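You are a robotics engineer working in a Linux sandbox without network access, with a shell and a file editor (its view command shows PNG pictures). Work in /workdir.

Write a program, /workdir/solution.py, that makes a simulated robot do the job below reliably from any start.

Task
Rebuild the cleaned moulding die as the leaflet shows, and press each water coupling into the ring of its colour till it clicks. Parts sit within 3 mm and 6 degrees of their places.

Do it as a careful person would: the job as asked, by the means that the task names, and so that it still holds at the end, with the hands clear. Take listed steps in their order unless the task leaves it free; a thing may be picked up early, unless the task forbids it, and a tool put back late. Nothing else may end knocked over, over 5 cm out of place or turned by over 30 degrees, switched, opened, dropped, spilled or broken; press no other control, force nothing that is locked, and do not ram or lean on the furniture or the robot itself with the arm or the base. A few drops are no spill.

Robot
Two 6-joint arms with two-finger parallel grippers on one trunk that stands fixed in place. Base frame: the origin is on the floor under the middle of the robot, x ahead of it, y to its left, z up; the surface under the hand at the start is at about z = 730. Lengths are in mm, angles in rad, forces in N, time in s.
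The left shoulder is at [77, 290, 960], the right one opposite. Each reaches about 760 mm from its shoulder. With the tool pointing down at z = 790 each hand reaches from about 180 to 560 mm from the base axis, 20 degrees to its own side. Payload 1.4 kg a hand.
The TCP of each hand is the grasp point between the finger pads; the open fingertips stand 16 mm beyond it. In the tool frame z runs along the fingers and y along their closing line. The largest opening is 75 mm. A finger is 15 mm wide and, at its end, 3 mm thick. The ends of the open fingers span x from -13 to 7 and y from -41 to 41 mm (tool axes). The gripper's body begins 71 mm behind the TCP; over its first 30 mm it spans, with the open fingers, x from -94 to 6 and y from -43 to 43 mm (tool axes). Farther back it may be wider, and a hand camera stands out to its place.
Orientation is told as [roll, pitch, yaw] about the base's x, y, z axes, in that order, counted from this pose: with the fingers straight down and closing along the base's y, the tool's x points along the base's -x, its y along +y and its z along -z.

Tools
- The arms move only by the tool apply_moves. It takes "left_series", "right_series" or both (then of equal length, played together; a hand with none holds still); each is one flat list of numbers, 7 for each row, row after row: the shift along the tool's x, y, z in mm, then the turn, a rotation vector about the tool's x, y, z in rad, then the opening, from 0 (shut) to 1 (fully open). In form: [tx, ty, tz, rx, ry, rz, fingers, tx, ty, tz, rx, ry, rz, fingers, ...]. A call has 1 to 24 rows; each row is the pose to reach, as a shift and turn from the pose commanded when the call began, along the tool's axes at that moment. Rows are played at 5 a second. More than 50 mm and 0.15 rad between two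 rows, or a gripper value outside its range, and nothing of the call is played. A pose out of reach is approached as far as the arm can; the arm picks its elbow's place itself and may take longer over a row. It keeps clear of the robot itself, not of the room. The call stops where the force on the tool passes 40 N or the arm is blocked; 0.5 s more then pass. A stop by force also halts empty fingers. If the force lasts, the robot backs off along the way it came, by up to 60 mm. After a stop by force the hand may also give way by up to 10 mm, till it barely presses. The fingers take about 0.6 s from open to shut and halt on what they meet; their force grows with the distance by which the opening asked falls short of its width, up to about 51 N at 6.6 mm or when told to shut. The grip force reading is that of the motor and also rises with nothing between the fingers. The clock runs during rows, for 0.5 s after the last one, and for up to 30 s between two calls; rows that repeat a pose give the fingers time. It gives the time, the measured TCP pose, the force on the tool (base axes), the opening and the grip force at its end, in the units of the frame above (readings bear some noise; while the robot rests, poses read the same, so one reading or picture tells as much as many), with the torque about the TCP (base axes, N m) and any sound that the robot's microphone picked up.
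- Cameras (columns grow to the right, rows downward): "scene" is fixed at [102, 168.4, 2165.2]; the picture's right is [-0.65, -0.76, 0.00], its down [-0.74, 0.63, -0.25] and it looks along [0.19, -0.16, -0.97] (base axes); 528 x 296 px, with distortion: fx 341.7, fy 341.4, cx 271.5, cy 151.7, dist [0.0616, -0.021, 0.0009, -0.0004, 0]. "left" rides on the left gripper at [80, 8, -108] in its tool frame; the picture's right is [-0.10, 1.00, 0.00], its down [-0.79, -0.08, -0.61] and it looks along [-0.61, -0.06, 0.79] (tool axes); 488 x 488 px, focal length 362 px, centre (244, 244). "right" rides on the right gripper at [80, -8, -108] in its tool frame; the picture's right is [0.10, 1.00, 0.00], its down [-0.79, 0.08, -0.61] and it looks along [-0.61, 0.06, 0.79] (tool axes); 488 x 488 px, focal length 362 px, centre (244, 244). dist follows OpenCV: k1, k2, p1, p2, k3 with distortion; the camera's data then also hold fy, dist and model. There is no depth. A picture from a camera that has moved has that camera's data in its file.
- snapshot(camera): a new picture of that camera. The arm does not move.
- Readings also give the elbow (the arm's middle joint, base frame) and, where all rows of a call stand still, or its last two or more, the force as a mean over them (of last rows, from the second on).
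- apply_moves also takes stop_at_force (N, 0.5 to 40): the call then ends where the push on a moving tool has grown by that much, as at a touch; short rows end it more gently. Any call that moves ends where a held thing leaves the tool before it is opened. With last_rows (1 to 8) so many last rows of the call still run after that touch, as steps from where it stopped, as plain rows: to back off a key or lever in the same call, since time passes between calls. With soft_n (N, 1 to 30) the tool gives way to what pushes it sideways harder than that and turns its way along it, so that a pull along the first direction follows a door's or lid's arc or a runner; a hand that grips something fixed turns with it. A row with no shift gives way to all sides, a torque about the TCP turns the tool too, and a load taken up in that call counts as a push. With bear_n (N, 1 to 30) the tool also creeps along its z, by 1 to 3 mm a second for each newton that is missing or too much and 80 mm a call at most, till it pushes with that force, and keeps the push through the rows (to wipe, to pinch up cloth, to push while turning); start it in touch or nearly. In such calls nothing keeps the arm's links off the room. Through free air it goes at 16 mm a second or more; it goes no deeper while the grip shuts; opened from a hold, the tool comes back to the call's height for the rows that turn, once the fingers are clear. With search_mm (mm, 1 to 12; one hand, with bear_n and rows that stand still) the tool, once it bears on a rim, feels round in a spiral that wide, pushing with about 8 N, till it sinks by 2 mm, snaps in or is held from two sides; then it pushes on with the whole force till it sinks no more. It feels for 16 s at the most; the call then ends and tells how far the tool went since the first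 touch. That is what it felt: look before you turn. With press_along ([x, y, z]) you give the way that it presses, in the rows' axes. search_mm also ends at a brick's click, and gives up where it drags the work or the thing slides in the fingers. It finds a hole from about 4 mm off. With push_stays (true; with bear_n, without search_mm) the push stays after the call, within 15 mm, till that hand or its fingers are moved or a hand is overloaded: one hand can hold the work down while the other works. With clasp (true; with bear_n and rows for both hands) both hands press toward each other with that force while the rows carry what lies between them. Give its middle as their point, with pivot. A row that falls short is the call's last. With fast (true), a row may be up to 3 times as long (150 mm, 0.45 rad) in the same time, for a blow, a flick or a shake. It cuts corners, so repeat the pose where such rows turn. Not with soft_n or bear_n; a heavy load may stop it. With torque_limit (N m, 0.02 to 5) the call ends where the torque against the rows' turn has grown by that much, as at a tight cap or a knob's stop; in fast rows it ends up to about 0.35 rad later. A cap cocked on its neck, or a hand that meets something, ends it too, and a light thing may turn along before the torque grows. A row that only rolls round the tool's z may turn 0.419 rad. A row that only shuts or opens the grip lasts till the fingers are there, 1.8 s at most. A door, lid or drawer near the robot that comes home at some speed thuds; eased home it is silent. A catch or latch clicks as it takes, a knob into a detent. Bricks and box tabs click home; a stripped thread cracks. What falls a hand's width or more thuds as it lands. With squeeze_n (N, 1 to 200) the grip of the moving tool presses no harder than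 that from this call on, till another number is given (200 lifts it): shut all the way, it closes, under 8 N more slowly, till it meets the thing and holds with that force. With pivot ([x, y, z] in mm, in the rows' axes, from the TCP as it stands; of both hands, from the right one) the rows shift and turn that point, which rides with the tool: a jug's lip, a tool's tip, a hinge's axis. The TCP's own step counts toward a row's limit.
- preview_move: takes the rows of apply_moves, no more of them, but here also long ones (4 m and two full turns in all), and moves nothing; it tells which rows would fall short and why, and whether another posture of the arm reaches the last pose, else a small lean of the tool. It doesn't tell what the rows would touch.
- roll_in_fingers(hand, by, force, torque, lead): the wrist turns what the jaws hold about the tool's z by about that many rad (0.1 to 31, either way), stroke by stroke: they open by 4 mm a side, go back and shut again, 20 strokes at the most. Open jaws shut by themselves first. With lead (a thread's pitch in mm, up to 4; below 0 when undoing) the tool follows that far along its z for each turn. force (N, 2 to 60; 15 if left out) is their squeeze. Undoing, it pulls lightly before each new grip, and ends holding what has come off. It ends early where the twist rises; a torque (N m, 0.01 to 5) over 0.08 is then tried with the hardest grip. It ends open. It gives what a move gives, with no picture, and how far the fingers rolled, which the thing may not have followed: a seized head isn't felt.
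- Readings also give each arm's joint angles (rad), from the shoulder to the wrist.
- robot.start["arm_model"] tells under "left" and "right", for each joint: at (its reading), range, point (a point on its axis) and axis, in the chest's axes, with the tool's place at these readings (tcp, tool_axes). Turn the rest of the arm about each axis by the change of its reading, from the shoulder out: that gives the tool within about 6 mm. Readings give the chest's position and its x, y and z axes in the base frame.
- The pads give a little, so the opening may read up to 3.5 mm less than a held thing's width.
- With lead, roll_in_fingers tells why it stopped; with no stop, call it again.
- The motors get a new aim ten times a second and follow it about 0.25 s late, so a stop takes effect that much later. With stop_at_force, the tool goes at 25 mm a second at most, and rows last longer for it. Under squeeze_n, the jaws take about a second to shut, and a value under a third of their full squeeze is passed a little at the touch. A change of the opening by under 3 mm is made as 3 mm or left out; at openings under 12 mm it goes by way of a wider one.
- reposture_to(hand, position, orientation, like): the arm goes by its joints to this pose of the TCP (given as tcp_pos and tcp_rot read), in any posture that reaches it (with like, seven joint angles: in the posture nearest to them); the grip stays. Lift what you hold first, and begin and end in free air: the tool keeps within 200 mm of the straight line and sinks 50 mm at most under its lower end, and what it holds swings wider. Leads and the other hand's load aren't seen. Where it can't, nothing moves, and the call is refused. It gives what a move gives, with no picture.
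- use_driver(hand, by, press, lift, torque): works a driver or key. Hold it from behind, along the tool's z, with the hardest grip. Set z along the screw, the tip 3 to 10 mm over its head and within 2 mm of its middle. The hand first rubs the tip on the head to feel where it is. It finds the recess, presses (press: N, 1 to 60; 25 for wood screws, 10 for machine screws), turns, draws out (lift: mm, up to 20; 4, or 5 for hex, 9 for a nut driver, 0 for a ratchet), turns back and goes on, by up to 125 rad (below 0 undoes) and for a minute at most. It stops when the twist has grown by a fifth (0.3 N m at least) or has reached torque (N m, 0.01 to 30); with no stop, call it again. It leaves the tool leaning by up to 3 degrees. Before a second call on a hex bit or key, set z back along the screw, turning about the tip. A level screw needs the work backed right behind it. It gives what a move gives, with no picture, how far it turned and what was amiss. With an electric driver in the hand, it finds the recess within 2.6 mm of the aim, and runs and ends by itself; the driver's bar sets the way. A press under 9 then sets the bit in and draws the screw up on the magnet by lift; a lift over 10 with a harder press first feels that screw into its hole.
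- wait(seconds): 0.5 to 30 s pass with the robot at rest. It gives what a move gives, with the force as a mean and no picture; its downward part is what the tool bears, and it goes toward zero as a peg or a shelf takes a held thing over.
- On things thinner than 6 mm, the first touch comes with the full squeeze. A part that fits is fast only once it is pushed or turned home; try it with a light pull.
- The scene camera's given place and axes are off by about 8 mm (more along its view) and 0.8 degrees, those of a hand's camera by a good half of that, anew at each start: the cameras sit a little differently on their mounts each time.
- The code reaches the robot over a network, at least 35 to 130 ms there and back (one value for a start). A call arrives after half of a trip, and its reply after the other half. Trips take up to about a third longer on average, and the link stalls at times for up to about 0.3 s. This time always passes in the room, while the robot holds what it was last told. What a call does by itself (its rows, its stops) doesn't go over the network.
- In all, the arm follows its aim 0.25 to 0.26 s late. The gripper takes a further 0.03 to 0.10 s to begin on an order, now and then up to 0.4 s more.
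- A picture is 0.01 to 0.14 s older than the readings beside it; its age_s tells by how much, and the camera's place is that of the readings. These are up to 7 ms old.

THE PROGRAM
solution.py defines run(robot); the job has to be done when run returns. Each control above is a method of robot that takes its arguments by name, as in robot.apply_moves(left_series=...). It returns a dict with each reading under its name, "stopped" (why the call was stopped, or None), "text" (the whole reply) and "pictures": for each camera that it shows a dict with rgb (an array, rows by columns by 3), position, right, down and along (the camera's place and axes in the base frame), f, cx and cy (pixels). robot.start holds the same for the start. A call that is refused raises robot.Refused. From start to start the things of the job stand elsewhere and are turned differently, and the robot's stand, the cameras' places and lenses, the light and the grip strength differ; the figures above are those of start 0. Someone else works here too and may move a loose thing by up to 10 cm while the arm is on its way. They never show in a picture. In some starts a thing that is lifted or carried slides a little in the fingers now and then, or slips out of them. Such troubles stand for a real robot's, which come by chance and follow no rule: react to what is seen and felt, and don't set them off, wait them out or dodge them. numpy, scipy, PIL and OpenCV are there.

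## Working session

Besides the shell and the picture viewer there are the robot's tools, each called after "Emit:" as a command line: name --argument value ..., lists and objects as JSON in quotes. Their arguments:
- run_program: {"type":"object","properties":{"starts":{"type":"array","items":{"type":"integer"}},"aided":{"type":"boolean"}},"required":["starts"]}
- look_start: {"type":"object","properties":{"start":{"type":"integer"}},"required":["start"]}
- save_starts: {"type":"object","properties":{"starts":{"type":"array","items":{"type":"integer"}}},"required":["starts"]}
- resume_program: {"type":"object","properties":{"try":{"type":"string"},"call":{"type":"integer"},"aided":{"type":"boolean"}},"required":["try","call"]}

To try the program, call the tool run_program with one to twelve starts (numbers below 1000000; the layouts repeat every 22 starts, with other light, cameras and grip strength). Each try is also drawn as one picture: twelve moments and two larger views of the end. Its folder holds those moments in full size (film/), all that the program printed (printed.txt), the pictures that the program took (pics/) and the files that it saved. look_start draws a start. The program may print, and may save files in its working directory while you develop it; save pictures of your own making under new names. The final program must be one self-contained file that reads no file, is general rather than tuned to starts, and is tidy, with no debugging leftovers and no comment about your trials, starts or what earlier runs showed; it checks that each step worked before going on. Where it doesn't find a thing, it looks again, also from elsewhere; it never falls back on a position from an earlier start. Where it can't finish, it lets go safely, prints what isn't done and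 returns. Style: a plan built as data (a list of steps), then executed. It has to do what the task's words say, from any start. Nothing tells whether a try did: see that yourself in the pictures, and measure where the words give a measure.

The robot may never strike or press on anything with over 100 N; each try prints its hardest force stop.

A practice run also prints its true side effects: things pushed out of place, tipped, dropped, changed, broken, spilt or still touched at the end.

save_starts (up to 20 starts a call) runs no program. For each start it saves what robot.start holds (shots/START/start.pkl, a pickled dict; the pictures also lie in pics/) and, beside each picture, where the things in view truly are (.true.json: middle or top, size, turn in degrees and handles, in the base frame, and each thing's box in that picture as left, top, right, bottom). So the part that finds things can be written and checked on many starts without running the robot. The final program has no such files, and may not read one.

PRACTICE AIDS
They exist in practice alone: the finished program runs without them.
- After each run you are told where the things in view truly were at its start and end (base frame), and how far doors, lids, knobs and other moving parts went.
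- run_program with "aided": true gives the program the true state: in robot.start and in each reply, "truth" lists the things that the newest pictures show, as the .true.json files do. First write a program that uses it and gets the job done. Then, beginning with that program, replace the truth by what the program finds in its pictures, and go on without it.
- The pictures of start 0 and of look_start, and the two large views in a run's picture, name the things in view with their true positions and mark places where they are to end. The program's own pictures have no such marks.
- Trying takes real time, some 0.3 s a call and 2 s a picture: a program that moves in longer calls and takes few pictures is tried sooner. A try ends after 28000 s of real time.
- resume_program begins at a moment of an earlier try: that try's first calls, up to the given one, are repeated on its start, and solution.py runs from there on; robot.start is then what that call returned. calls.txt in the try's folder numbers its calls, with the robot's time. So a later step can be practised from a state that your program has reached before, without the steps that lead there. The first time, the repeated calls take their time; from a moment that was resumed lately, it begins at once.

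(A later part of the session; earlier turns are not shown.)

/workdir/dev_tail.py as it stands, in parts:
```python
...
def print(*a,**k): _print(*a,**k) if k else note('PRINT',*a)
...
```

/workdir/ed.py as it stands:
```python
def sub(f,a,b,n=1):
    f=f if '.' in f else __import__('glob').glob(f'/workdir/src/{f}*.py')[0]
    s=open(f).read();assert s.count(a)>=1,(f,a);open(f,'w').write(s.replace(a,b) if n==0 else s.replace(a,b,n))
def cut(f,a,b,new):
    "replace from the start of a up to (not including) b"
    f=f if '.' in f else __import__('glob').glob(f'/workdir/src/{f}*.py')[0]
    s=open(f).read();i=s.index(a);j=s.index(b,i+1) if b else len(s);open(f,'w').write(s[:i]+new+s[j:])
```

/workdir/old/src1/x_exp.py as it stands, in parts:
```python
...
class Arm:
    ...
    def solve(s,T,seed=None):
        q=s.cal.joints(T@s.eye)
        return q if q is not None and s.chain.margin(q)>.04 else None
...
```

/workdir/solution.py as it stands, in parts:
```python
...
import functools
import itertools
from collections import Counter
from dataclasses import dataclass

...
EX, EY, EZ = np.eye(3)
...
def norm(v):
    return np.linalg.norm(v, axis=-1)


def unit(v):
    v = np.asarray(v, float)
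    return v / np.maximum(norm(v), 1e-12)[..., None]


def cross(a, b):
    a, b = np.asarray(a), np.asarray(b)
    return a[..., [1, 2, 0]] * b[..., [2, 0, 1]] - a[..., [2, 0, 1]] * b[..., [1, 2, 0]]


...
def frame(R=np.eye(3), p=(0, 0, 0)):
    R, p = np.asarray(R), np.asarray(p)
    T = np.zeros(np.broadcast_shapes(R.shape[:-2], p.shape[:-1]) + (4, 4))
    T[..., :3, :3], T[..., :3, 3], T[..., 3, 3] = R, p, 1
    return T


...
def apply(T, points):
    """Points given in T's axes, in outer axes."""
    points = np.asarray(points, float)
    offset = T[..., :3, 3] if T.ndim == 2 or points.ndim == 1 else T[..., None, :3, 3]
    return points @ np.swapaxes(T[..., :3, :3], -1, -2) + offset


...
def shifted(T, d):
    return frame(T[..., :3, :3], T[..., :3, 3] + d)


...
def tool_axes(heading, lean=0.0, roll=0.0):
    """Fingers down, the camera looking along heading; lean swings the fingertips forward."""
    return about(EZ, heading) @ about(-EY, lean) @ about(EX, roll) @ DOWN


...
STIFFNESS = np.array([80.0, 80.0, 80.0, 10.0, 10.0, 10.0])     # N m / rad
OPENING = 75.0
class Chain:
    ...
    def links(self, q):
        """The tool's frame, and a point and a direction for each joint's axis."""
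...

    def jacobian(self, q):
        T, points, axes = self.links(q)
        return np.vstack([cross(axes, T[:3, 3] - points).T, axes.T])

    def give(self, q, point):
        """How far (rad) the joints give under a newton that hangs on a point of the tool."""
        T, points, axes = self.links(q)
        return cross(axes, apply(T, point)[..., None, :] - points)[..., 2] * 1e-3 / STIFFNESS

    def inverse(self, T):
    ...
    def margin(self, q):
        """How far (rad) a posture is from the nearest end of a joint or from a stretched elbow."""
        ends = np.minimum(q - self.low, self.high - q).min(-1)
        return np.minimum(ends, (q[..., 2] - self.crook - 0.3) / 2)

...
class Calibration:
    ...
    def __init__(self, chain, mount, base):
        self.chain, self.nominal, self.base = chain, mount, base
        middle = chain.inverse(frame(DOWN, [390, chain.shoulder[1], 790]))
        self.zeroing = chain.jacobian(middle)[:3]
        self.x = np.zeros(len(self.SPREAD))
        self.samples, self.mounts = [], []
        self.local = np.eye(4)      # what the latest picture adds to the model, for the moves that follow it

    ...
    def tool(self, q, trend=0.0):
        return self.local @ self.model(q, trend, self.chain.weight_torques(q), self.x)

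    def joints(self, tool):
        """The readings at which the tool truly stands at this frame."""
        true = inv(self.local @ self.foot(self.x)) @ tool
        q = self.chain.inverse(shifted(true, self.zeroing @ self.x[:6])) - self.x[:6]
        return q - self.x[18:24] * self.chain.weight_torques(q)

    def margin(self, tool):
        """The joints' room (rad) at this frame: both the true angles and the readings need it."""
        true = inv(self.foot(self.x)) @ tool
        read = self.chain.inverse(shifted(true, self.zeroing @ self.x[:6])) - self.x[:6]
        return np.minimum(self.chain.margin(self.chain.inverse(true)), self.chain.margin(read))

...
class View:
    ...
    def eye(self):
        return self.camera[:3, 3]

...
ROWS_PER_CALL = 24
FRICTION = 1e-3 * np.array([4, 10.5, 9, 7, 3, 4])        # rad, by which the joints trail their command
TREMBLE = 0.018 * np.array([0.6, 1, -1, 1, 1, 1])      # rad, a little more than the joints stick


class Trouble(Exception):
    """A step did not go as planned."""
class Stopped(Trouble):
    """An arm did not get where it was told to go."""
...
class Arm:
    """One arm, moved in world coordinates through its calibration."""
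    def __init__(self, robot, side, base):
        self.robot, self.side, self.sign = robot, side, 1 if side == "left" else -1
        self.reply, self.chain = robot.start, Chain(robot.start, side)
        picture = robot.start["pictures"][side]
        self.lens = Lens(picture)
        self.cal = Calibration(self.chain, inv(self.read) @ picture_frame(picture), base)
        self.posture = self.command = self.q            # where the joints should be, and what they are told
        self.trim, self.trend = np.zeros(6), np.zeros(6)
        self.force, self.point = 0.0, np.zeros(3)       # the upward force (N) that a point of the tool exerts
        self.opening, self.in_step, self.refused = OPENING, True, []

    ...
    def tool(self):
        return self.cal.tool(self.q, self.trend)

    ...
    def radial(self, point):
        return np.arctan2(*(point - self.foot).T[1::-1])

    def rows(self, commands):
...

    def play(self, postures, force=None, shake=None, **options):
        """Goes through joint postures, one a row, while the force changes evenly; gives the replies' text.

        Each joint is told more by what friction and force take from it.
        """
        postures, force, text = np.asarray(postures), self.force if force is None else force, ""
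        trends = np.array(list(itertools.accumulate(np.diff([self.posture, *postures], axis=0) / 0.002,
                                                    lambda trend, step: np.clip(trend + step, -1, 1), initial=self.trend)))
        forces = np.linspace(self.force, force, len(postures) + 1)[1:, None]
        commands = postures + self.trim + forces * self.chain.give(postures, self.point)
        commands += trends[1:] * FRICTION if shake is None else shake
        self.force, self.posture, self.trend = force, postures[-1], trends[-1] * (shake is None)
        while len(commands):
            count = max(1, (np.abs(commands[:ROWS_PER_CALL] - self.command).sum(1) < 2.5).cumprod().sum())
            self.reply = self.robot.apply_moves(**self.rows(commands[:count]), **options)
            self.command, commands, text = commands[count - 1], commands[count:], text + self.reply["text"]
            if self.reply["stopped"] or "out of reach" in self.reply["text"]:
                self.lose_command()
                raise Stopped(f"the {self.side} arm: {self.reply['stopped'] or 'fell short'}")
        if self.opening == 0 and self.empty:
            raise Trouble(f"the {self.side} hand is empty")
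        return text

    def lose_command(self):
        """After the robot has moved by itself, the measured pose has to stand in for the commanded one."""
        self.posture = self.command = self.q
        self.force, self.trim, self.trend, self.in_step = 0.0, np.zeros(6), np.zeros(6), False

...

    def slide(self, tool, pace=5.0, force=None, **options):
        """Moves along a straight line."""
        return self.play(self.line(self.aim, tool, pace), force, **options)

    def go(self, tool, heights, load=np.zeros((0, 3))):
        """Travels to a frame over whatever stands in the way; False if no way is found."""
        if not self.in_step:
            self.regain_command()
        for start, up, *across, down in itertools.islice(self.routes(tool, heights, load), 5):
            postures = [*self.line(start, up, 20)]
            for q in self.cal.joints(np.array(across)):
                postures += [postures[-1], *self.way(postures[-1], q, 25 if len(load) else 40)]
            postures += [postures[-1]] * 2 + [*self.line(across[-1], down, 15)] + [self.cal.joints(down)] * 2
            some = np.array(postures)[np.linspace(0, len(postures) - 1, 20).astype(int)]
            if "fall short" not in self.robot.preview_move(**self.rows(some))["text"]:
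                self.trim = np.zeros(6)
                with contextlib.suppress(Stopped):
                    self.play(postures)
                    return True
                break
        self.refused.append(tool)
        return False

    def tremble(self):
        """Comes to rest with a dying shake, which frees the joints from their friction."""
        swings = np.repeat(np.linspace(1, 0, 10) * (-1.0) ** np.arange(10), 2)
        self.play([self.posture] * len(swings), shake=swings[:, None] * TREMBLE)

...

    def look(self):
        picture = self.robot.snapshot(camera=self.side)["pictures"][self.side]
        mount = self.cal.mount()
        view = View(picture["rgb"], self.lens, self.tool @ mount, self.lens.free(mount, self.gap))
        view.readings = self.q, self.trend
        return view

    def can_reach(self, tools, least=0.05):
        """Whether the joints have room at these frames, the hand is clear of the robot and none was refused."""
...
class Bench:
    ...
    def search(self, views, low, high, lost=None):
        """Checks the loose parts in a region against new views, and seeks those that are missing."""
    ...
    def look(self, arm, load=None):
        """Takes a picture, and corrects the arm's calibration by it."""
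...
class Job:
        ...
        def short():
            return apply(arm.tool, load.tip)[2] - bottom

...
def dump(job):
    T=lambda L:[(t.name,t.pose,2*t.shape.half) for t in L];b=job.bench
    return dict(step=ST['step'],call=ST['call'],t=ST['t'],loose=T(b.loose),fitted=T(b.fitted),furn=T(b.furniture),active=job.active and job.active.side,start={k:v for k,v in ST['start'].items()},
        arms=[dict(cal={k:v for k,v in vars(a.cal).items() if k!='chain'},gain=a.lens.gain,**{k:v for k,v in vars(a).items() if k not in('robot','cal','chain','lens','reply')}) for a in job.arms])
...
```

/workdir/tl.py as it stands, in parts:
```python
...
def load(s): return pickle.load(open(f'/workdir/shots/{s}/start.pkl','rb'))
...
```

```bash
cd /workdir; cat src/g_votes.py src/g_wsearch.py; cat t4.py
```

```text
# ------------------------------------------------------- colours seen in space

UNSEEN, FLOOR, OTHER = 0, 1, 2
COLOURS = {"grey": 3, "black": 4, "brass": 5, "copper": 6, "red": 7, "blue": 8}
MAT_COLOUR = np.array([68, 90, 95.5])
TINTS = [(FLOOR, -0.25, 0.06), (FLOOR, 0.15, -0.27), (FLOOR, 0.19, -0.36), (FLOOR, -0.34, -0.2), (3, -0.04, -0.02),
         (5, 0.17, -0.7), (5, -0.05, -0.65), (6, 0.45, -0.42), (7, 0.9, -0.15), (8, -0.35, 0.45)]


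def balance(views):
    """Sets the colour gain of the views' camera from the mat."""
    x, y = combinations(steps(-180, 120, 10), steps(-410, 410, 10))
    points = np.c_[x, y, 0 * x + MAT]
    seen = [sample(view.smooth(), view.project(points[view.sees(points, [DIE] + RACKS)])) for view in views]
    views[0].lens.gain = MAT_COLOUR / np.median(np.vstack(seen), 0)


def silhouette(view, things):
    mask = np.zeros(view.lens.size, np.uint8)
    for thing in things:
        local = apply(inv(view.camera) @ thing.pose, thing.shape.edges[0])
        local = local[local[:, 2] > 20]
        if len(local) > 2:
            cv2.fillConvexPoly(mask, cv2.convexHull(np.rint(view.lens.project(local)).astype(np.int32)), 1)
    return cv2.dilate(mask, np.ones((5, 5), np.uint8)) > 0


def labels(view, plain=(), printed=()):
    """Each pixel's colour; grey counts for nothing on the plain things, nor any colour on the printed ones."""
    rgb = view.smooth() * view.lens.gain.astype(np.float32)
    tone = np.log(rgb + 8)
    red, blue = tone[..., 0] - tone[..., 1], tone[..., 2] - tone[..., 1]
    nearest = np.argmin([(red - a) ** 2 + (blue - b) ** 2 for _, a, b in TINTS], 0)
    label = np.array([tint[0] for tint in TINTS], np.uint8)[nearest]
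    label[(rgb.max(-1) < 46) & (label <= COLOURS["grey"])] = COLOURS["black"]
    label[silhouette(view, plain) & (label == COLOURS["grey"]) | silhouette(view, printed) & (label != FLOOR)] = OTHER
    return label * (view.free > 0)


class Votes:
    """For each cell of space and each colour: how well the views agree that the colour is there."""

    def __init__(self, views, low, high, pitch, plain=(), printed=()):
        self.low, self.pitch = np.array(low, float), pitch
        self.size = np.ceil((np.array(high) - low) / pitch).astype(int) + 1
        self.share = {name: np.zeros(self.size[[2, 0, 1]], np.float16) for name in [*COLOURS, "floor"]}
        bits = np.uint64(1) << np.arange(9, dtype=np.uint64) * np.uint64(7)
        bits[UNSEEN] = 0
        labelled = [labels(view, plain, printed) for view in views]
        x, y = np.ogrid[:self.size[0], :self.size[1]]
        for k in range(self.size[2]):
            packed = np.zeros(self.size[:2], np.uint64)
            for view, label in zip(views, labelled):
                f, (cx, cy) = view.lens.f, view.lens.centre
                P = np.array([[f, 0, cx], [0, f, cy], [0, 0, 1]]) @ inv(view.camera)[:3]
                H = np.c_[P[:, 1] * pitch, P[:, 0] * pitch, P @ [*self.low[:2], self.low[2] + k * pitch, 1]]
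                seen = cv2.warpPerspective(label, H, packed.shape[::-1], flags=cv2.WARP_INVERSE_MAP | cv2.INTER_NEAREST)
                depth = H[2, 0] * y + (H[2, 1] * x + H[2, 2])
                packed += bits[seen * ((depth > 40) & (depth < 520))]
            counts = [(packed >> np.uint64(7 * i)).astype(np.uint8) & 127 for i in range(9)]
            rest = 0.3 * sum(counts) + 1.2 * counts[FLOOR] + 1
            for name, i in COLOURS.items():
                self.share[name][k] = counts[i] / (0.7 * counts[i] + rest)
            self.share["floor"][k] = counts[FLOOR] / (sum(counts) + 0.5)

    def cells(self, points):
        index = np.clip(np.rint((points - self.low) / self.pitch).astype(int), 0, self.size - 1)
        return index[..., 2], index[..., 0], index[..., 1]

    def agreement(self, shape, poses):
        """How well a shape at each pose is filled with its colours and has none of them round it."""
        scores = []
        for colour in set(shape.core[1]):
            inner, outer = (self.share[colour][self.cells(apply(poses, points[np.array(names) == colour]))]
                            for points, names in (shape.core, shape.halo))
            scores.append(inner.mean(-1, dtype=np.float32) - outer.mean(-1, dtype=np.float32))
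        return (np.min(scores, 0) + np.mean(scores, 0)) / 2


def find_face(votes, width, height, xs, ys, headings):
    """The frame at the foot of a wide thing's near face, x pointing into it, and how clearly it stands out."""
    inner = [[5, y, 0] for y in steps(8 - width / 2, width / 2 - 8, 30)]
    outer = [[-5, y, 0] for _, y, _ in inner]
    for x, side in zip(*combinations(steps(5, 45, 4), [-1, 1])):
        inner.append([x, side * (width / 2 - 5), height])
        outer.append([x, side * (width / 2 + 5), height])
    x, y, heading = combinations(xs, ys, headings)
    faces = frame(about(EZ, heading), np.c_[x, y, 0 * x + TABLE])

    def floor(points):
        return np.concatenate([votes.share["floor"][votes.cells(apply(some, points))].mean(1)
                               for some in np.array_split(faces, len(faces) // 2000 + 1)])

    contrast = floor(outer) - floor(inner)
    return faces[contrast.argmax()], contrast.max()


def find_furniture(views):
    """The leaflet on its stand behind the mat and the case beside it, as far as they are there."""
    votes = Votes(views, [-300, -720, TABLE + 1], [420, 720, TABLE + 31], 3.0)
    wanted = [("leaflet", Box((297, 420, 4), "grey"), frame(turn(-LEAFLET_TILT * EY), [3, 0, 5]) @ frame(p=[148.5, 0, -2]),
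               0, steps(120, 340, 4), steps(-400, 400, 5), steps(-0.4, 0.4, 0.025)),
              ("case", Box((226, 306, 30), "grey"), frame(p=[113, 0, 15]),
               30, steps(-140, 70, 5), steps(-560, -425, 4), steps(-0.3, 0.3, 0.025) - np.pi / 2)]
    found = []
    for name, shape, offset, *ranges in wanted:
        face, contrast = find_face(votes, 2 * shape.half[1], *ranges)
        if contrast > 0.15:
            found.append(Thing(shape, face @ offset, name))
            fit_thing(found[-1], views, [DIE], (12, 9, 7, 5, 3, 2), [8, 8, 0.3, 0.001, 0.001, 0.02])
    return found


SURE = 0.66


def attitudes(shape):
    """Groups of ways in which a shape may rest on the bench, the likeliest first."""
    if isinstance(shape, Turned):
        headings = about(EZ, np.arange(20) * np.pi / 10)
        tilted = [np.concatenate([headings @ about(EY, tilt) for tilt in tilts])
                  for tilts in ([np.pi / 2], [0.3], [1.3, 1.9], [0.7, 1.0])]
        return [np.eye(3)[None], *tilted, DOWN[None]]
    headings = about(EZ, np.arange(16) * np.pi / 16)
    tilted = [R @ headings for R in turn(np.array([EX, EY, -EX, -EY]) * 0.33)]
    return [headings, *tilted, headings @ turn(EX * np.pi / 2), headings @ turn(EY * np.pi / 2)]


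def twins(part):
    """Other names and poses that fill much the same space, so that only edges tell them from this one."""
    if isinstance(part.shape, Turned):
        turns = [DOWN]
    elif part.shape.holes:
        turns = [turn(EZ * np.pi / 2)]
    else:
        turns = [*about(EY, np.arange(1, 4) * np.pi / 2)]
    kin = [name for name in SHAPES if name != part.name and "pillar" in name and "pillar" in part.name]
    return [(part.name, part.pose @ frame(R)) for R in turns] + [(name, part.pose) for name in kin]


def racked(shape):
    """Poses in those holes of the racks that take this shape."""
    if isinstance(shape, Box):
        return []
    stem = shape.z[shape.r.argmax()]
    return [frame(p=[*(rack.middle[:2] + (x, y)), max(MAT + rack.shape.height - stem, MAT + shape.height / 2)])
            for rack in RACKS for x, y, r in rack.shape.holes if r >= shape.r[1]]


def guesses(votes, shape, rotations, ground, count):
    """Resting poses, well apart, at which a shape agrees best with the colours seen."""
    colour = max(set(shape.core[1]) - {"brass"} or {"brass"})
    thick = cv2.blur(votes.share[colour].max(0).astype(np.float32), (2 * int(shape.half.min() / 4) + 1,) * 2)
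    spots = np.argwhere(thick > 0.25)
    spots = spots[np.argsort(-thick[tuple(spots.T)])[:5000]] * votes.pitch + votes.low[:2]
    spots = np.c_[spots, np.zeros(len(spots))]
    skin = shape.skin(max(4.0, shape.reach / 3))
    batches = []
    for R in rotations:
        points = skin @ R.T
        under = points[points[:, 2] < points[:, 2].min() + 25]
        resting = frame(R, spots - ground.headroom(spots[:, None] + under)[:, None] * EZ)
        scores = votes.agreement(shape, resting)
        best = np.argsort(-scores)[:300]
        batches.append((resting[best], scores[best]))
    poses, scores = joined(batches)
    chosen = []
    while len(chosen) < count and len(scores) and scores.max() > 0.06:
        chosen.append(poses[scores.argmax()])
        apart = norm(poses[:, :2, 3] - chosen[-1][:2, 3]) > 0.6 * shape.reach
        poses, scores = poses[apart], scores[apart]
    return chosen


def knob_evidence(part, views, others):
    """From -1 to 1: how much more grooved a coupling looks at its upper end than at its lower one."""
    grooves = [[1.5], [1.5]]
    for view in views:
        eye, hiding = apply(inv(part.pose), view.eye), in_the_way(view, part, others)
        for end, found in zip((1, -1), grooves):
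            z, angle = np.meshgrid(1 + end * steps(11.5, 16.5, 0.5), np.arctan2(eye[1], eye[0]) + steps(-0.9, 0.9, 0.2))
            points = apply(part.pose, np.stack([4.4 * np.cos(angle), 4.4 * np.sin(angle), z], -1).reshape(-1, 3))
            if -0.75 < end * unit(eye)[2] < 0.87 and view.sees(points, hiding).mean() > 0.9:
                tone = view.tones(view.project(points)).reshape(z.shape + (3,)).mean((0, 2))
                found.append(np.abs(tone[:-4] - 2 * tone[2:-2] + tone[4:]).max())
    return float(np.clip(np.log(np.mean(grooves[0]) / np.mean(grooves[1])), -1, 1))


def overlaps(thing, others):
    def inside(a, b):
        return (b.distance(apply(a.pose, a.shape.core[0])) < -0.5).mean() > 0.1

    return any(inside(thing, other) or inside(other, thing) for other in others
               if norm(other.middle - thing.middle) < other.shape.reach + thing.shape.reach)


class Search:
    """A search for parts in a region: colours suggest where they are, and edges decide."""

    def __init__(self, views, known, low, high):
        plain = RACKS + [STICKER]
        self.views, self.known, self.solid = views, known, [thing for thing in known if thing not in plain]
        self.votes = Votes(views, [*low, TABLE + 1], [*high, 42], 2.0, plain, self.solid)
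        self.ground = Heights.table().plus([BOARD] + known)
        self.narrowed = Heights(cv2.erode(self.ground.cells, np.ones((5, 5), np.uint8)))
        self.rivals, self.sure, self.hinted = [], [], []

    def judge(self, name, pose):
        """The part fitted from this pose, with its merit."""
        part, others = Thing(SHAPES[name], pose, name), self.known + self.sure
        tilt = 0.003 if abs(pose[2, 2]) > 0.9999 else 0.1
        views = best_views(self.views, part, others, 7)
        count, share, _ = fit_thing(part, views, others, (6, 4, 3, 2), [4, 4, 3, tilt, tilt, 0.2])
        skin = apply(part.pose, part.shape.skin(3.0))
        afloat = max(self.ground.headroom(skin), -self.narrowed.headroom(skin))
        afloat = min([afloat] + [norm(seat[:3, 3] - part.middle) for seat in racked(part.shape) + self.hinted])
        part.merit = (share * count / (count + 25) + 0.5 * min(self.votes.agreement(part.shape, part.pose), 0.45)
                      + 0.03 * (part.pose[2, 2] - np.clip(afloat - 1.5, 0, 5)) - 0.02)
        if "coupling" in name:
            part.merit += 0.06 * (knob_evidence(part, views, others) - 0.6) - 0.1 * (part.pose[2, 2] < -0.8)
        return part

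    def weigh(self, name, pose):
        """The likeliest readings of what lies near this pose."""
        best, others = self.judge(name, pose), self.known + self.sure
        if best.merit < SURE:
            part, boxy = Thing(best.shape, pose), isinstance(best.shape, Box)
            axis = pose[:3, np.abs(pose[2, :3]).argmax()] if boxy else EZ
            angles = steps(-1.5, 1.5, 0.14) if boxy else np.unique(steps(-0.3, 0.3, 0.15) * (abs(pose[2, 2]) < 1))
            span = steps(-0.42 * part.shape.reach, 0.42 * part.shape.reach, 2.1)
            pose = scan(part, best_views(self.views, part, others, 5), others, about(axis, angles),
                        np.column_stack(combinations(span, span, [0])))
            best = max(best, self.judge(name, pose), key=lambda part: part.merit)
        return [best] + [self.judge(*twin) for twin in twins(best) if best.merit > 0.4]

    def choose(self, wanted):
        chosen = []
        for part in sorted(self.rivals, key=lambda part: -part.merit):
            expected = part.merit > 0.5 and any(norm(pose[:3, 3] - part.middle) < 8 for pose in self.hinted)
            if (sum(c.name == part.name for c in chosen) < wanted.count(part.name)
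                    and not overlaps(part, chosen if expected else chosen + self.solid)):
                chosen.append(part)
        return chosen

    def find(self, wanted, hint=None):
        """The best reading for each name in a list, the surest first; hint is a part as it was last known."""
        def complete(name):
            return sum(part.name == name for part in self.sure) == wanted.count(name)

        if hint:
            self.hinted = [hint.pose]
            self.rivals += self.weigh(hint.name, hint.pose)
        for rank in range(7):
            for name, shape in SHAPES.items():
                if complete(name) or rank >= len(attitudes(shape)):
                    continue
                poses = [pose for pose in racked(shape) if rank == 0 and self.votes.agreement(shape, pose) > 0.1]
                patience = len(poses) + (8 if rank == 0 else 3)
                for pose in poses + guesses(self.votes, shape, attitudes(shape)[rank], self.narrowed, 16):
                    if patience > 0 and not complete(name) and not overlaps(Thing(shape, pose), self.sure):
                        tried = self.weigh(name, pose)
                        self.rivals += tried
                        patience -= max(part.merit for part in tried) < SURE
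                        self.sure = [part for part in self.choose(wanted) if part.merit > SURE]
        return self.choose(wanted)
exec(open('dv.py').read())
if __name__=='__main__':
  for s in map(int,sys.argv[1:]):
    arms=mkarms(s);F=found(s);fixed=Heights.table().plus([BOARD,DIE]+RACKS+furniture(s));done=[];print('==',s,arms[1].foot.round())
    for name,x,y,z,d in SEATS:
        t=time.time();goal=Place(SHAPES[name],frame(p=[x,y,z]),d);best=None
        for p in [f for f in F if f.name==name]:
            others=[f for f in F if f is not p];room=Room(fixed.plus(done),others);m=first_move(arms,p,[goal],[],room)
            if m is None or m.risk>1.6: m=first_move(arms,p,[goal],stages(p.shape,others+done),room)
            if m and (best is None or m.risk<best[0].risk): best=m,p,room,others
        if best is None:
            p=[f for f in F if f.name==name][0];print(name,'NONE',p.middle.round(),p.pose[2,2].round(2));F.remove(p);done.append(Thing(p.shape,goal.pose,name));continue
        m,p,room,others=best;o=[desc(m)];p0=p.middle.round()
        while m.place is not goal and len(o)<5:
            p.pose=m.place.pose;m=first_move(arms,p,[goal],stages(p.shape,others+done),room);o.append(desc(m))
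        p.pose=goal.pose;F.remove(p);done.append(p)
        if best[0].risk>1.3 or len(sys.argv)<3: print(name[:12],p0,' | '.join(o),f'{time.time()-t:.1f}s',flush=True)
```

```bash
cd /workdir; grep -h -E "PRESS|PULL|TEXT|brought" runs/018_start*/log.txt | cut -c1-230 | head -60; python3 - <<'E'
import pickle
S,L=pickle.load(open('/workdir/runs/013_start1/log.pkl','rb'))
print(L[5]['text'])
E
```

```text
[181 260s]   brought [0.0 0.0 -1.0] lean +0.26 early 0.0
[264 413s]   brought [0.0 0.0 -1.0] lean +0.39 early 0.0
[180 264s]   brought [0.0 -108.0 -0.1] lean +0.01 early -0.0
[281 438s]   brought [56.0 -108.0 16.0] lean -0.01 early 0.0
[177 259s]   brought [-54.0 0.0 -2.5] lean +0.38 early 0.0
[275 416s]   brought [58.0 20.0 7.0] lean -0.26 early 0.0
[187 276s]   brought [58.0 20.0 7.0] lean +0.28 early -0.0
[274 429s] TEXT apply_moves stopped in row 3 (right hand): the arm was blocked; the commanded pose is now the measured one | right joints allow a turn about the tool's z of: [2.618, -1.396] stops so far: 1 stopped in row 3 (right 
[284 450s]   brought [58.0 20.0 7.0] lean +0.28 early -0.0
[179 272s]   brought [58.0 60.0 7.0] lean -0.26 early 0.0
[266 417s] PRESS 2:-0.5 4:0.1 6:0.8 7:1.0 8:1.4 13:2.1 15:2.5 19:3.0 21:3.6 23:4.9*: snap 25:6.6 28:7.4 29:11.7
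[272 425s] PULL 0:0.5 -2:0.1 -4:-0.2 -5:-0.4 -5:-1.1 1:0.7
[349 566s]   brought [-56.0 108.0 16.0] lean +0.66 early 0.0
[176 267s]   brought [0.0 60.0 -1.0] lean +0.02 early 0.0
[271 472s]   brought [0.0 60.0 -1.0] lean +0.02 early 0.0
[183 264s]   brought [0.0 60.0 -1.0] lean +0.27 early 0.0
[270 433s]   brought [0.0 60.0 -1.0] lean +0.32 early 0.0
[178 274s]   brought [-165.0 -30.0 -20.1] lean -0.25 early 0.0
[215 334s]   brought [0.0 108.0 -0.1] lean +0.01 early 0.0
time: 13.9
left_tcp_pos: [361.4, 79.6, 881.2]
left_tcp_rot: [0.002, -0.009, -0.595]
left_wrist_force: [-0.6, 0.4, 0.1]
left_mean force: [-0.31, -0.05, 0.38]
left_ft_torque: [0.01, -0.01, 0.01]
left_finger_gap: 75.0
left_grip_force: 0.1
left_joint angles: [0.628, 0.6, 0.0, 1.433, 1.1, 1.573, 0.033]
left_elbow: [196.8, 199.9, 1178.0]
right_tcp_pos: [289.5, -421.1, 965.1]
right_tcp_rot: [-0.01, 0.002, -0.004]
right_wrist_force: [0.1, -0.1, 1.4]
right_mean force: [-0.16, 0.02, -0.04]
right_ft_torque: [-0.03, 0.02, 0.0]
right_finger_gap: 75.0
right_grip_force: 0.2
right_joint angles: [-0.412, 0.101, 0.0, 1.778, 1.258, 1.581, -0.408]
right_elbow: [103.1, -319.0, 1222.8]
left joints allow a turn about the tool's z of: [2.094, -2.094]
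chest position: [-0.1, 0.1, 959.8]
chest axes: [[1.0, 0.0, 0.0], [0.0, 1.0, 0.0], [0.0, 0.0, 1.0]]
```

```bash
cd /workdir; for f in runs/01[678]_start*/log.txt; do grep -n -E "push -(8|14|20|26|32)|blocked|snap|brought \[58" $f | cut -c1-150 | sed "s#^#$(echo $f | cut -c6-16) #" ; done | head -90
```

```text
017_start1/ 531:[1165 1900s]   brought [58.0 60.0 7.0] lean +1.05 early -0.0
017_start1/ 534:[1173 1907s]   push -8 miss [0.7 0.1 5.7] F [0.8 0.2 8.4] False
017_start1/ 535:[1174 1908s]   push -14 miss [0.9 -1.4 7.1] F [-0.4 -0.8 14.0] False
017_start1/ 536:[1175 1910s]   push -20 miss [1.8 -1.3 9.2] F [-0.7 -1.8 18.1] False
017_start1/ 537:[1176 1911s]   push -26 miss [4.0 -2.8 12.2] F [0.4 -1.0 26.1] False
017_start1/ 538:[1177 1913s] TEXT apply_moves stopped in row 4 (left hand): the arm was blocked; the commanded pose is now the measured one | left joints allow a 
017_start1/ 539:[1177 1913s] PRINT the left arm: stopped in row 4 (left hand): the arm was blocked; the commanded pose is now the measured one
017_start1/ 547:[1189 1928s]   brought [58.0 60.0 7.0] lean +0.91 early 0.0
017_start1/ 558:[1209 1974s]   brought [58.0 60.0 7.0] lean +0.93 early -0.0
017_start1/ 613:[1313 2151s]   brought [58.0 60.0 7.0] lean +1.07 early -0.0
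017_start1/ 626:[1334 2192s]   brought [58.0 60.0 7.0] lean +1.07 early -0.0
017_start1/ 639:[1357 2242s]   brought [58.0 60.0 7.0] lean +1.08 early 0.0
017_start1/ 718:[1511 2521s]   brought [58.0 60.0 7.0] lean +1.08 early 0.0
017_start1/ 729:[1530 2568s]   brought [58.0 60.0 7.0] lean +1.09 early 0.0
017_start1/ 740:[1549 2614s]   brought [58.0 60.0 7.0] lean +1.06 early 0.0
017_start1/ 768:[1604 2722s]   brought [58.0 60.0 7.0] lean +1.07 early -0.0
017_start1/ 779:[1623 2760s]   brought [58.0 60.0 7.0] lean +1.07 early 0.0
017_start1/ 790:[1640 2797s]   brought [58.0 60.0 7.0] lean +1.07 early 0.0
017_start1/ 881:[1834 3131s]   brought [58.0 20.0 7.0] lean +1.08 early 0.0
017_start1/ 892:[1851 3168s]   brought [58.0 20.0 7.0] lean +0.80 early 0.0
017_start1/ 907:[1873 3209s]   brought [58.0 20.0 7.0] lean +1.14 early 8.0
017_start1/ 910:[1882 3216s]   push -8 miss [-0.8 -0.3 2.5] F [0.7 1.3 10.5] False
017_start1/ 911:[1883 3218s]   push -14 miss [-0.8 -1.0 4.4] F [-0.9 2.3 16.1] False
017_start1/ 912:[1884 3219s]   push -20 miss [-0.1 -1.6 5.7] F [-0.8 -0.1 20.6] False
017_start1/ 913:[1885 3221s]   push -26 miss [1.8 -2.5 8.8] F [-1.1 2.4 27.7] False
017_start1/ 914:[1886 3222s] TEXT apply_moves stopped in row 4 (left hand): the arm was blocked; the commanded pose is now the measured one | left joints allow a 
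017_start1/ 915:[1886 3222s] PRINT the left arm: stopped in row 4 (left hand): the arm was blocked; the commanded pose is now the measured one
017_start1/ 955:[1962 3338s]   brought [58.0 20.0 7.0] lean +1.06 early 0.0
017_start1/ 966:[1979 3374s]   brought [58.0 20.0 7.0] lean +0.90 early 0.0
017_start1/ 977:[1996 3410s]   brought [58.0 20.0 7.0] lean +0.94 early 0.0
017_start1/ 1007:[2052 3517s]   brought [58.0 20.0 7.0] lean +1.06 early 0.0
017_start1/ 1018:[2069 3553s]   brought [58.0 20.0 7.0] lean +0.89 early 0.0
017_start1/ 1031:[2089 3594s]   brought [58.0 20.0 7.0] lean +1.12 early 3.0
017_start1/ 1311:[2515 4317s]   brought [58.0 -60.0 7.0] lean +1.12 early 1.5
017_start1/ 1315:[2523 4325s]   push -8 miss [0.8 0.3 -0.1] F [0.7 -0.6 9.6] False
017_start1/ 1316:[2524 4326s]   push -14 miss [0.9 1.4 1.6] F [-0.7 -0.1 16.0] False
017_start1/ 1317:[2525 4327s]   push -20 miss [1.4 1.2 2.9] F [0.5 -0.8 21.8] False
017_start1/ 1318:[2526 4329s]   push -26 miss [2.8 2.6 5.7] F [-0.9 0.2 27.8] False
017_start1/ 1319:[2527 4330s]   push -32 miss [4.9 2.7 11.1] F [0.2 0.6 32.2] False
017_start1/ 1381:[2649 4518s]   brought [58.0 -60.0 7.0] lean +1.05 early -0.0
017_start1/ 1387:[2658 4532s]   push -8 miss [-0.6 2.1 3.1] F [0.3 -1.0 7.4] False
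017_start1/ 1388:[2659 4533s]   push -14 miss [-0.1 2.1 5.1] F [1.7 -0.1 14.5] False
017_start1/ 1389:[2660 4534s]   push -20 miss [0.2 2.5 7.3] F [1.7 0.9 17.6] False
017_start1/ 1390:[2661 4536s]   push -26 miss [0.5 3.3 9.0] F [0.4 0.8 24.1] False
017_start1/ 1391:[2662 4537s]   push -32 miss [4.0 3.7 14.3] F [2.2 2.9 28.4] False
017_start2/ 319:[773 1222s]   brought [58.0 60.0 7.0] lean +1.06 early -0.0
017_start2/ 329:[790 1253s]   brought [58.0 60.0 7.0] lean +1.05 early 0.0
017_start2/ 333:[798 1262s]   push -8 miss [0.9 -1.7 5.5] F [-0.2 -0.4 8.7] False
017_start2/ 334:[799 1263s]   push -14 miss [0.7 -2.6 6.4] F [-0.5 -1.5 14.2] False
017_start2/ 335:[800 1264s]   push -20 miss [1.4 -2.7 7.0] F [-0.4 0.6 21.6] False
017_start2/ 336:[801 1266s]   push -26 miss [4.1 -3.9 10.0] F [-1.5 0.6 26.1] False
017_start2/ 337:[802 1267s]   push -32 miss [6.4 -5.1 14.5] F [-1.4 -0.3 30.3] False
017_start2/ 371:[874 1402s]   brought [58.0 20.0 7.0] lean +1.06 early 0.0
017_start2/ 374:[882 1410s]   push -8 miss [0.1 -1.9 4.2] F [-0.2 -0.5 6.8] False
017_start2/ 375:[883 1412s]   push -14 miss [1.8 -2.1 5.5] F [-0.9 -0.6 14.3] False
017_start2/ 376:[884 1413s]   push -20 miss [2.5 -2.8 6.6] F [-1.9 0.7 20.9] False
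017_start2/ 377:[885 1414s]   push -26 miss [6.5 -3.8 12.9] F [-2.0 1.0 25.3] False
017_start2/ 378:[886 1416s]   push -32 miss [7.3 -4.6 14.2] F [-0.2 1.3 30.4] False
017_start2/ 430:[994 1612s]   brought [58.0 -20.0 7.0] lean +1.11 early 5.0
017_start2/ 434:[1003 1621s]   push -8 miss [0.5 -0.5 0.3] F [0.8 0.8 9.8] False
017_start2/ 435:[1004 1622s]   push -14 miss [0.9 -0.9 1.3] F [-2.0 1.3 16.8] False
017_start2/ 436:[1005 1624s]   push -20 miss [1.2 -1.3 2.3] F [-0.5 0.3 21.3] False
017_start2/ 437:[1006 1625s]   push -26 miss [4.2 -3.0 6.8] F [-0.7 1.1 27.9] False
017_start2/ 438:[1007 1626s]   push -32 miss [4.9 -3.5 9.6] F [-1.3 0.9 31.7] False
017_start2/ 439:[1008 1627s] TEXT apply_moves stopped in row 1 (left hand): the arm was blocked; the commanded pose is now the measured one | left joints allow a 
017_start2/ 440:[1008 1627s] PRINT the left arm: stopped in row 1 (left hand): the arm was blocked; the commanded pose is now the measured one
017_start2/ 446:[1018 1642s]   brought [58.0 -20.0 7.0] lean +1.12 early 0.0
017_start2/ 459:[1040 1690s]   brought [58.0 -20.0 7.0] lean +1.14 early -0.0
017_start2/ 462:[1048 1698s]   push -8 miss [0.4 -0.4 2.6] F [-0.8 -1.1 8.8] False
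017_start2/ 463:[1049 1700s]   push -14 miss [0.9 -1.1 3.7] F [-0.3 -0.7 16.3] False
017_start2/ 464:[1050 1701s]   push -20 miss [1.3 -0.9 4.7] F [-0.7 -1.5 20.5] False
017_start2/ 465:[1051 1703s]   push -26 miss [3.8 -2.6 7.8] F [-0.8 -1.4 28.5] False
017_start2/ 466:[1052 1705s] TEXT apply_moves stopped in row 4 (left hand): the arm was blocked (hand on something outside); the commanded pose is now the measure
017_start2/ 467:[1052 1705s] PRINT the left arm: stopped in row 4 (left hand): the arm was blocked (hand on something outside); the commanded pose is now the meas
017_start2/ 507:[1129 1827s]   brought [58.0 -20.0 7.0] lean +1.13 early 0.0
017_start2/ 518:[1149 1876s]   brought [58.0 -20.0 7.0] lean +1.10 early 0.0
017_start2/ 521:[1157 1884s]   push -8 miss [0.5 -2.1 5.0] F [0.3 1.0 8.8] False
017_start2/ 522:[1158 1886s]   push -14 miss [0.8 -2.5 6.1] F [-0.1 1.2 13.8] False
017_start2/ 523:[1159 1887s]   push -20 miss [0.5 -3.9 7.8] F [-1.2 -0.6 21.5] False
017_start2/ 524:[1160 1889s]   push -26 miss [2.1 -5.0 10.2] F [-3.4 0.3 28.4] False
017_start2/ 525:[1161 1890s]   push -32 miss [4.0 -6.6 15.1] F [-1.4 0.5 32.6] False
017_start2/ 526:[1162 1891s] TEXT apply_moves stopped in row 1 (left hand): the arm was blocked (hand on something outside); the commanded pose is now the measure
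017_start2/ 527:[1162 1891s] PRINT the left arm: stopped in row 1 (left hand): the arm was blocked (hand on something outside); the commanded pose is now the meas
017_start2/ 531:[1171 1909s]   brought [58.0 -20.0 7.0] lean +1.11 early 0.0
017_start2/ 535:[1179 1918s]   push -8 miss [-0.0 -2.7 5.8] F [-0.8 -0.6 9.4] False
017_start2/ 536:[1180 1919s]   push -14 miss [0.6 -2.9 6.6] F [-1.7 -1.7 14.3] False
017_start2/ 537:[1181 1921s]   push -20 miss [1.2 -3.2 7.5] F [-1.2 -0.7 20.1] False
017_start2/ 538:[1182 1922s]   push -26 miss [2.6 -4.7 9.8] F [-1.0 -0.2 26.7] False
017_start2/ 539:[1183 1924s]   push -32 miss [5.2 -5.4 14.9] F [0.1 0.4 31.2] False
017_start2/ 574:[1260 2070s]   brought [58.0 -60.0 7.0] lean +1.06 early 0.0
```

```bash
cd /workdir; ls runs/018_start18 runs/018_start18/* | head -40; sed -n 255,280p runs/018_start18/calls.txt | cut -c1-200
```

```text
runs/018_start18/calls.txt
runs/018_start18/ck13_157.pkl
runs/018_start18/film.png
runs/018_start18/log.txt
runs/018_start18/printed.txt
runs/018_start18/recs.pkl
runs/018_start18/sheet0.jpg
runs/018_start18/solution.py

runs/018_start18:
calls.txt
ck13_157.pkl
film
film.png
log.txt
pics
printed.txt
recs.pkl
sheet0.jpg
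solution.py

runs/018_start18/film:
00_0s.png
01_27s.png
02_49s.png
03_75s.png
04_99s.png
05_124s.png
06_168s.png
07_229s.png
08_294s.png
09_369s.png
10_456s.png
11_557s.png

runs/018_start18/pics:
000_left.json
000_left.png
000_right.json
000_right.png
255 403.4 s apply_moves
256 407.4 s apply_moves
257 408.9 s apply_moves
258 409.7 s apply_moves
259 410.5 s apply_moves
260 411.9 s apply_moves
261 412.7 s apply_moves
262 413.9 s apply_moves
263 415.2 s apply_moves
264 416.4 s apply_moves
265 417.6 s apply_moves
266 418.8 s apply_moves
267 420.0 s apply_moves
268 421.2 s apply_moves
269 422.4 s apply_moves
270 423.7 s apply_moves
271 424.9 s apply_moves
272 426.2 s apply_moves
273 427.4 s apply_moves
274 428.7 s apply_moves
275 429.7 s apply_moves
276 431.3 s apply_moves
277 432.5 s reposture_to
278 432.6 s preview_move
279 434.9 s apply_moves
280 435.0 s snapshot
```

```bash
cd /workdir; cat > an12.py <<'E'
import pickle,glob,numpy as np
np.set_printoptions(precision=1,suppress=True,linewidth=170,formatter=dict(float=lambda x:f'{x:5.1f}'))
for r in sorted(glob.glob('runs/017_start*')):
    f=sorted(glob.glob(r+'/ck*.pkl'),key=lambda s:int(s.split('_')[-1][:-4]))
    if not f: continue
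    c=pickle.load(open(f[min(11,len(f)-1)],'rb'))
    for a in c['arms']: print(r[-6:],a['side'][0],len(a['cal']['samples']),'play',1e3*a['cal']['x'][24:30],'sag',1e3*a['cal']['x'][18:24])
E
python3 an12.py; grep -h -c "enter True" runs/017_start*/log.txt; grep -h -c "FEEL" runs/017_start*/log.txt; ls shots | head -30
```

```text
start1 l 51 play [ -2.2  -1.0  -0.4  -0.5  -0.7  -0.3] sag [ -0.0   0.4   0.8   4.7  13.6   0.1]
start1 r 25 play [ -2.1  -0.8  -0.6  -0.4  -0.4  -0.3] sag [ -0.0   0.6  -0.2   8.4  17.7   0.2]
start2 l 38 play [ -2.3  -0.2  -0.0   0.3  -0.7  -0.1] sag [ -0.0   0.4   1.8   6.7  17.6   0.3]
start2 r 22 play [ -1.9  -0.4  -0.4  -0.5  -0.3  -0.2] sag [  0.0   0.4  -0.2   9.1  18.8   0.2]
start3 l 29 play [ -2.1  -1.0  -0.2  -0.3  -0.6  -0.5] sag [  0.0   0.5   0.1   8.6  12.5   0.3]
start3 r 33 play [ -2.0  -0.9  -0.5  -0.5  -1.0  -0.1] sag [  0.0   0.7   0.8   4.6  17.3   0.4]
start5 l 64 play [ -2.6  -0.7  -0.1   0.1  -0.5  -0.5] sag [  0.0   0.5   2.2   8.7  17.8   0.1]
start5 r 31 play [ -1.9  -0.9  -0.7  -0.8  -1.2  -0.3] sag [ -0.0   0.5   1.7   7.6  14.6   0.1]
start6 l 63 play [ -2.3  -0.8  -0.1  -0.3  -0.4  -0.7] sag [ -0.0   0.2   1.9   6.3  23.7   0.2]
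start6 r 18 play [ -2.4  -0.6  -0.2  -0.5  -0.7  -0.9] sag [  0.0   0.6   1.3   6.9  16.3   0.1]
0
21
26
1
22
26
0
37
8
1
147
103
0
1
10
11
12
13
14
15
16
17
18
19
2
3
4
5
6
7
8
9
```

```bash
cd /workdir; cp -r src old/src_018; cat ed.py; python3 - <<'E'
from ed import *
cut('h_','    def play(self','    def lose_command','''    def send(self, commands, **options):
        """Gives the joints their commands, one a row."""
        commands = np.asarray(commands)
        while len(commands):
            count = max(1, (np.abs(commands[:ROWS_PER_CALL] - self.command).sum(1) < 2.5).cumprod().sum())
            self.reply = self.robot.apply_moves(**self.rows(commands[:count]), **options)
            self.command, commands = commands[count - 1], commands[count:]
            self.clicks += bool(re.search("heard.*(snap|click)", self.reply["text"]))
            if self.reply["stopped"] or "out of reach" in self.reply["text"]:
                self.lose_command()
                raise Stopped(f"the {self.side} arm: {self.reply['stopped'] or 'fell short'}")
        if self.opening == 0 and self.empty:
            raise Trouble(f"the {self.side} hand is empty")

    def play(self, postures):
        """Goes through postures, one a row; each joint is told more by what friction and load take from it."""
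        postures = np.asarray(postures)
        trends = np.array(list(itertools.accumulate(np.diff([self.posture, *postures], axis=0) / 0.003,
                                                    lambda trend, step: np.clip(trend + step, -1, 1), initial=self.trend)))
        self.posture, self.trend = postures[-1], trends[-1]
        self.send(postures + trends[1:] * FRICTION + self.force * self.chain.give(postures, self.point))

    def servo(self, posture):
        """One small step to a posture; the joints' lags, backward and forward, are learnt from what they fall short."""
        before = self.q
        ways = np.sign(posture - before) * (np.abs(posture - before) > 0.0006)
        shares = np.array([1 - ways, 1 + ways]) / 2
        self.posture = posture
        self.send([posture + (shares * self.lags).sum(0) + self.force * self.chain.give(posture, self.point)])
        self.trend = np.clip(self.trend + (self.q - before) * np.abs(ways) / 0.003, -1, 1)
        self.lags = np.clip(self.lags + GAIN * (shares == 1) * (posture - self.q), -GREATEST_LAG, GREATEST_LAG)

    def bear(self, force, rows=2):
        """Changes the upward force at the tool's loaded point, where it stands."""
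        change, self.force = (force - self.force) * self.chain.give(self.posture, self.point), force
        self.send(self.command + np.linspace(0, 1, rows + 1)[1:, None] * change)

''')
sub('h_','self.force, self.trim, self.trend, self.in_step = 0.0, np.zeros(6), np.zeros(6), False','self.force, self.trend, self.in_step = 0.0, np.zeros(6), False')
sub('h_','self.trim, self.trend = np.zeros(6), np.zeros(6)','self.lags, self.trend, self.clicks = np.array([-FRICTION, FRICTION]), np.zeros(6), 0')
sub('h_','self.trim = np.zeros(6)\n','self.lags = np.array([-FRICTION, FRICTION])\n')
sub('h_','''TREMBLE = 0.018 * np.array([0.6, 1, -1, 1, 1, 1])      # rad, a little more than the joints stick
''','''GREATEST_LAG = 1e-3 * np.array([12, 40, 30, 20, 16, 12])
GAIN = 0.6
''')
sub('h_','''    def slide(self, tool, pace=5.0, force=None, **options):
        """Moves along a straight line."""
        return self.play(self.line(self.aim, tool, pace), force, **options)
''','''    def slide(self, tool, pace=5.0):
        """Moves along a straight line."""
        self.play(self.line(self.aim, tool, pace))
''')
cut('h_','    def tremble(self','    def look(self','''    def bent(self, tool, point, kept):
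        """A posture that has a point of the tool where this frame has it, with the coarse joints as in another.

        The first joint has play and the elbow jumps as it breaks loose, so shoulder and wrist do the fine work.
        """
        posture, foot = self.cal.joints(tool), self.cal.foot(self.cal.x)[:3, :3]
        levers = self.chain.levers(posture + self.cal.x[:6], point) @ foot.T
        fine = [1, 3, 4] if abs(np.linalg.det(unit(levers[[1, 3, 4]]))) > 0.45 else [1, 2, 4]
        coarse = [0, 5] + [2] * (2 not in fine)
        posture[coarse] = kept[coarse]
        for _ in range(2):
            lack = apply(tool, point) - apply(self.cal.tool(posture, self.trend), point)
            posture[fine] += np.linalg.solve(levers[fine].T, lack)
        return posture

    def poise(self, hover, tool, point):
        """Goes to a frame, with the coarse joints already as they have to be at another one nearby."""
        posture = self.bent(hover, point, self.cal.joints(tool))
        self.play([*self.way(self.posture, posture, 8), posture])

    def creep(self, tool, point, pace=3.0, within=0.7, yielding=False):
        """Steers a point of the tool along a line to where a frame has it; how far it stays short.

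        It gives up against about 1.4 N for each mm of pace. If yielding, it goes straight down from wherever it is pushed.
        """
        end, stalls = apply(tool, point), 0
        line = end - apply(self.aim, point)
        way = -EZ if yielding else unit(line) * (norm(line) > pace)
        for _ in range(int(2 * norm(line) / pace) + 8):
            lack = end - apply(self.tool, point)
            aside = (lack - lack @ way * way) * yielding
            if norm((lack - aside) / [within, within, 0.7]) < 1 or stalls > 3:
                break
            self.servo(self.bent(shifted(tool, -aside - max(lack @ way - pace, 0) * way), point, self.q))
            stalls = 0 if norm((end - apply(self.tool, point) - lack) * (np.abs(way) if yielding else 1)) > 0.25 else stalls + 1
        return end - apply(self.tool, point)

    def relax(self):
        """Takes off whatever the joints push with."""
        self.force = 0.0
        self.servo(self.q)

    def grip(self, opening, rows=3):
        self.opening = float(np.clip(opening, 0, OPENING))
        self.send([self.command] * rows)

''')
sub('b_','''    def give(self, q, point):
        """How far (rad) the joints give under a newton that hangs on a point of the tool."""
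        T, points, axes = self.links(q)
        return cross(axes, apply(T, point)[..., None, :] - points)[..., 2] * 1e-3 / STIFFNESS
''','''    def levers(self, q, point):
        """How a point of the tool moves for each radian of each joint."""
        T, points, axes = self.links(q)
        return cross(axes, apply(T, point)[..., None, :] - points)

    def give(self, q, point):
        """How far (rad) the joints give under a newton that hangs on a point of the tool."""
        return self.levers(q, point)[..., 2] * 1e-3 / STIFFNESS
''')
cut('b_','    def jacobian(self','    def levers','')
sub('b_','self.zeroing = chain.jacobian(middle)[:3]','self.zeroing = chain.levers(middle, np.zeros(3)).T')
sub('a_','import itertools\n','import itertools\nimport re\n')
E
cat > exp5.py <<'E'
import pickle,time
def run(robot):
    R=[];t0=time.time();rng=np.random.default_rng(int(abs(robot.start['right_tcp_pos'][0])*10))
    for side,sg in (('left',1),('right',-1)):
        a=Arm(robot,side,np.eye(4));sv=a.servo;tag=[0]
        def servo(p):
            q0=a.q;l=a.lags.copy();sv(p);R.append(dict(side=side,tag=tag[0],q0=q0,goal=p,cmd=a.command,q=a.q,lags=l,tip=apply(a.tool,P)-apply(T,P),aim=apply(a.aim,P)-apply(T,P)))
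        a.servo=servo;P=np.array([0,0,35.])
        def go(T): a.play([*a.way(a.posture,a.cal.joints(T),30),a.cal.joints(T)]);a.lags=np.array([-FRICTION,FRICTION])
        for k in range(5):
            while 1:
                p=np.array([rng.uniform(300,480),sg*rng.uniform(-60,300),850]);T=frame(tool_axes(a.radial(p)+rng.uniform(-1.2,1.2),[0,.3,-.4,.6,1.05][k]),p)
                if a.cal.margin(T)>.1 and a.can_reach(T[None])[0]: break
            go(shifted(T,70*EZ));a.slide(shifted(T,30*EZ),15);a.poise(shifted(T,30*EZ),T,P)
            tag[0]=(k,'hover');a.creep(shifted(T,30*EZ),P,3,1.0)
            tag[0]=(k,'down');a.creep(shifted(T,14*EZ),P,3,.4)
            tag[0]=(k,'sink');a.creep(shifted(T,9*EZ),P,1.5,yielding=True)
            tag[0]=(k,'re');a.creep(shifted(T,14*EZ+1.5*EX),P,3,.4)
            tag[0]=(k,'sink');a.creep(shifted(T,9*EZ),P,1.5,yielding=True)
            tag[0]=(k,'deep');a.creep(T,P,3,yielding=True)
            tag[0]=(k,'up');a.relax();a.creep(shifted(T,30*EZ),P,6,2)
            a.slide(shifted(T,70*EZ),15)
        go(frame(tool_axes(0.5*sg,.1),[280,470*sg,930]))
    pickle.dump(R,open('servo.pkl','wb'));print(len(R),time.time()-t0)
E
cat src/[a-w]_*.py exp5.py > solution.py; python3 -m pyflakes solution.py | head
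```

```text
def sub(f,a,b,n=1):
    f=f if '.' in f else __import__('glob').glob(f'/workdir/src/{f}*.py')[0]
    s=open(f).read();assert s.count(a)>=1,(f,a);open(f,'w').write(s.replace(a,b) if n==0 else s.replace(a,b,n))
def cut(f,a,b,new):
    "replace from the start of a up to (not including) b"
    f=f if '.' in f else __import__('glob').glob(f'/workdir/src/{f}*.py')[0]
    s=open(f).read();i=s.index(a);j=s.index(b,i+1) if b else len(s);open(f,'w').write(s[:i]+new+s[j:])
python3.13: No module named pyflakes
```

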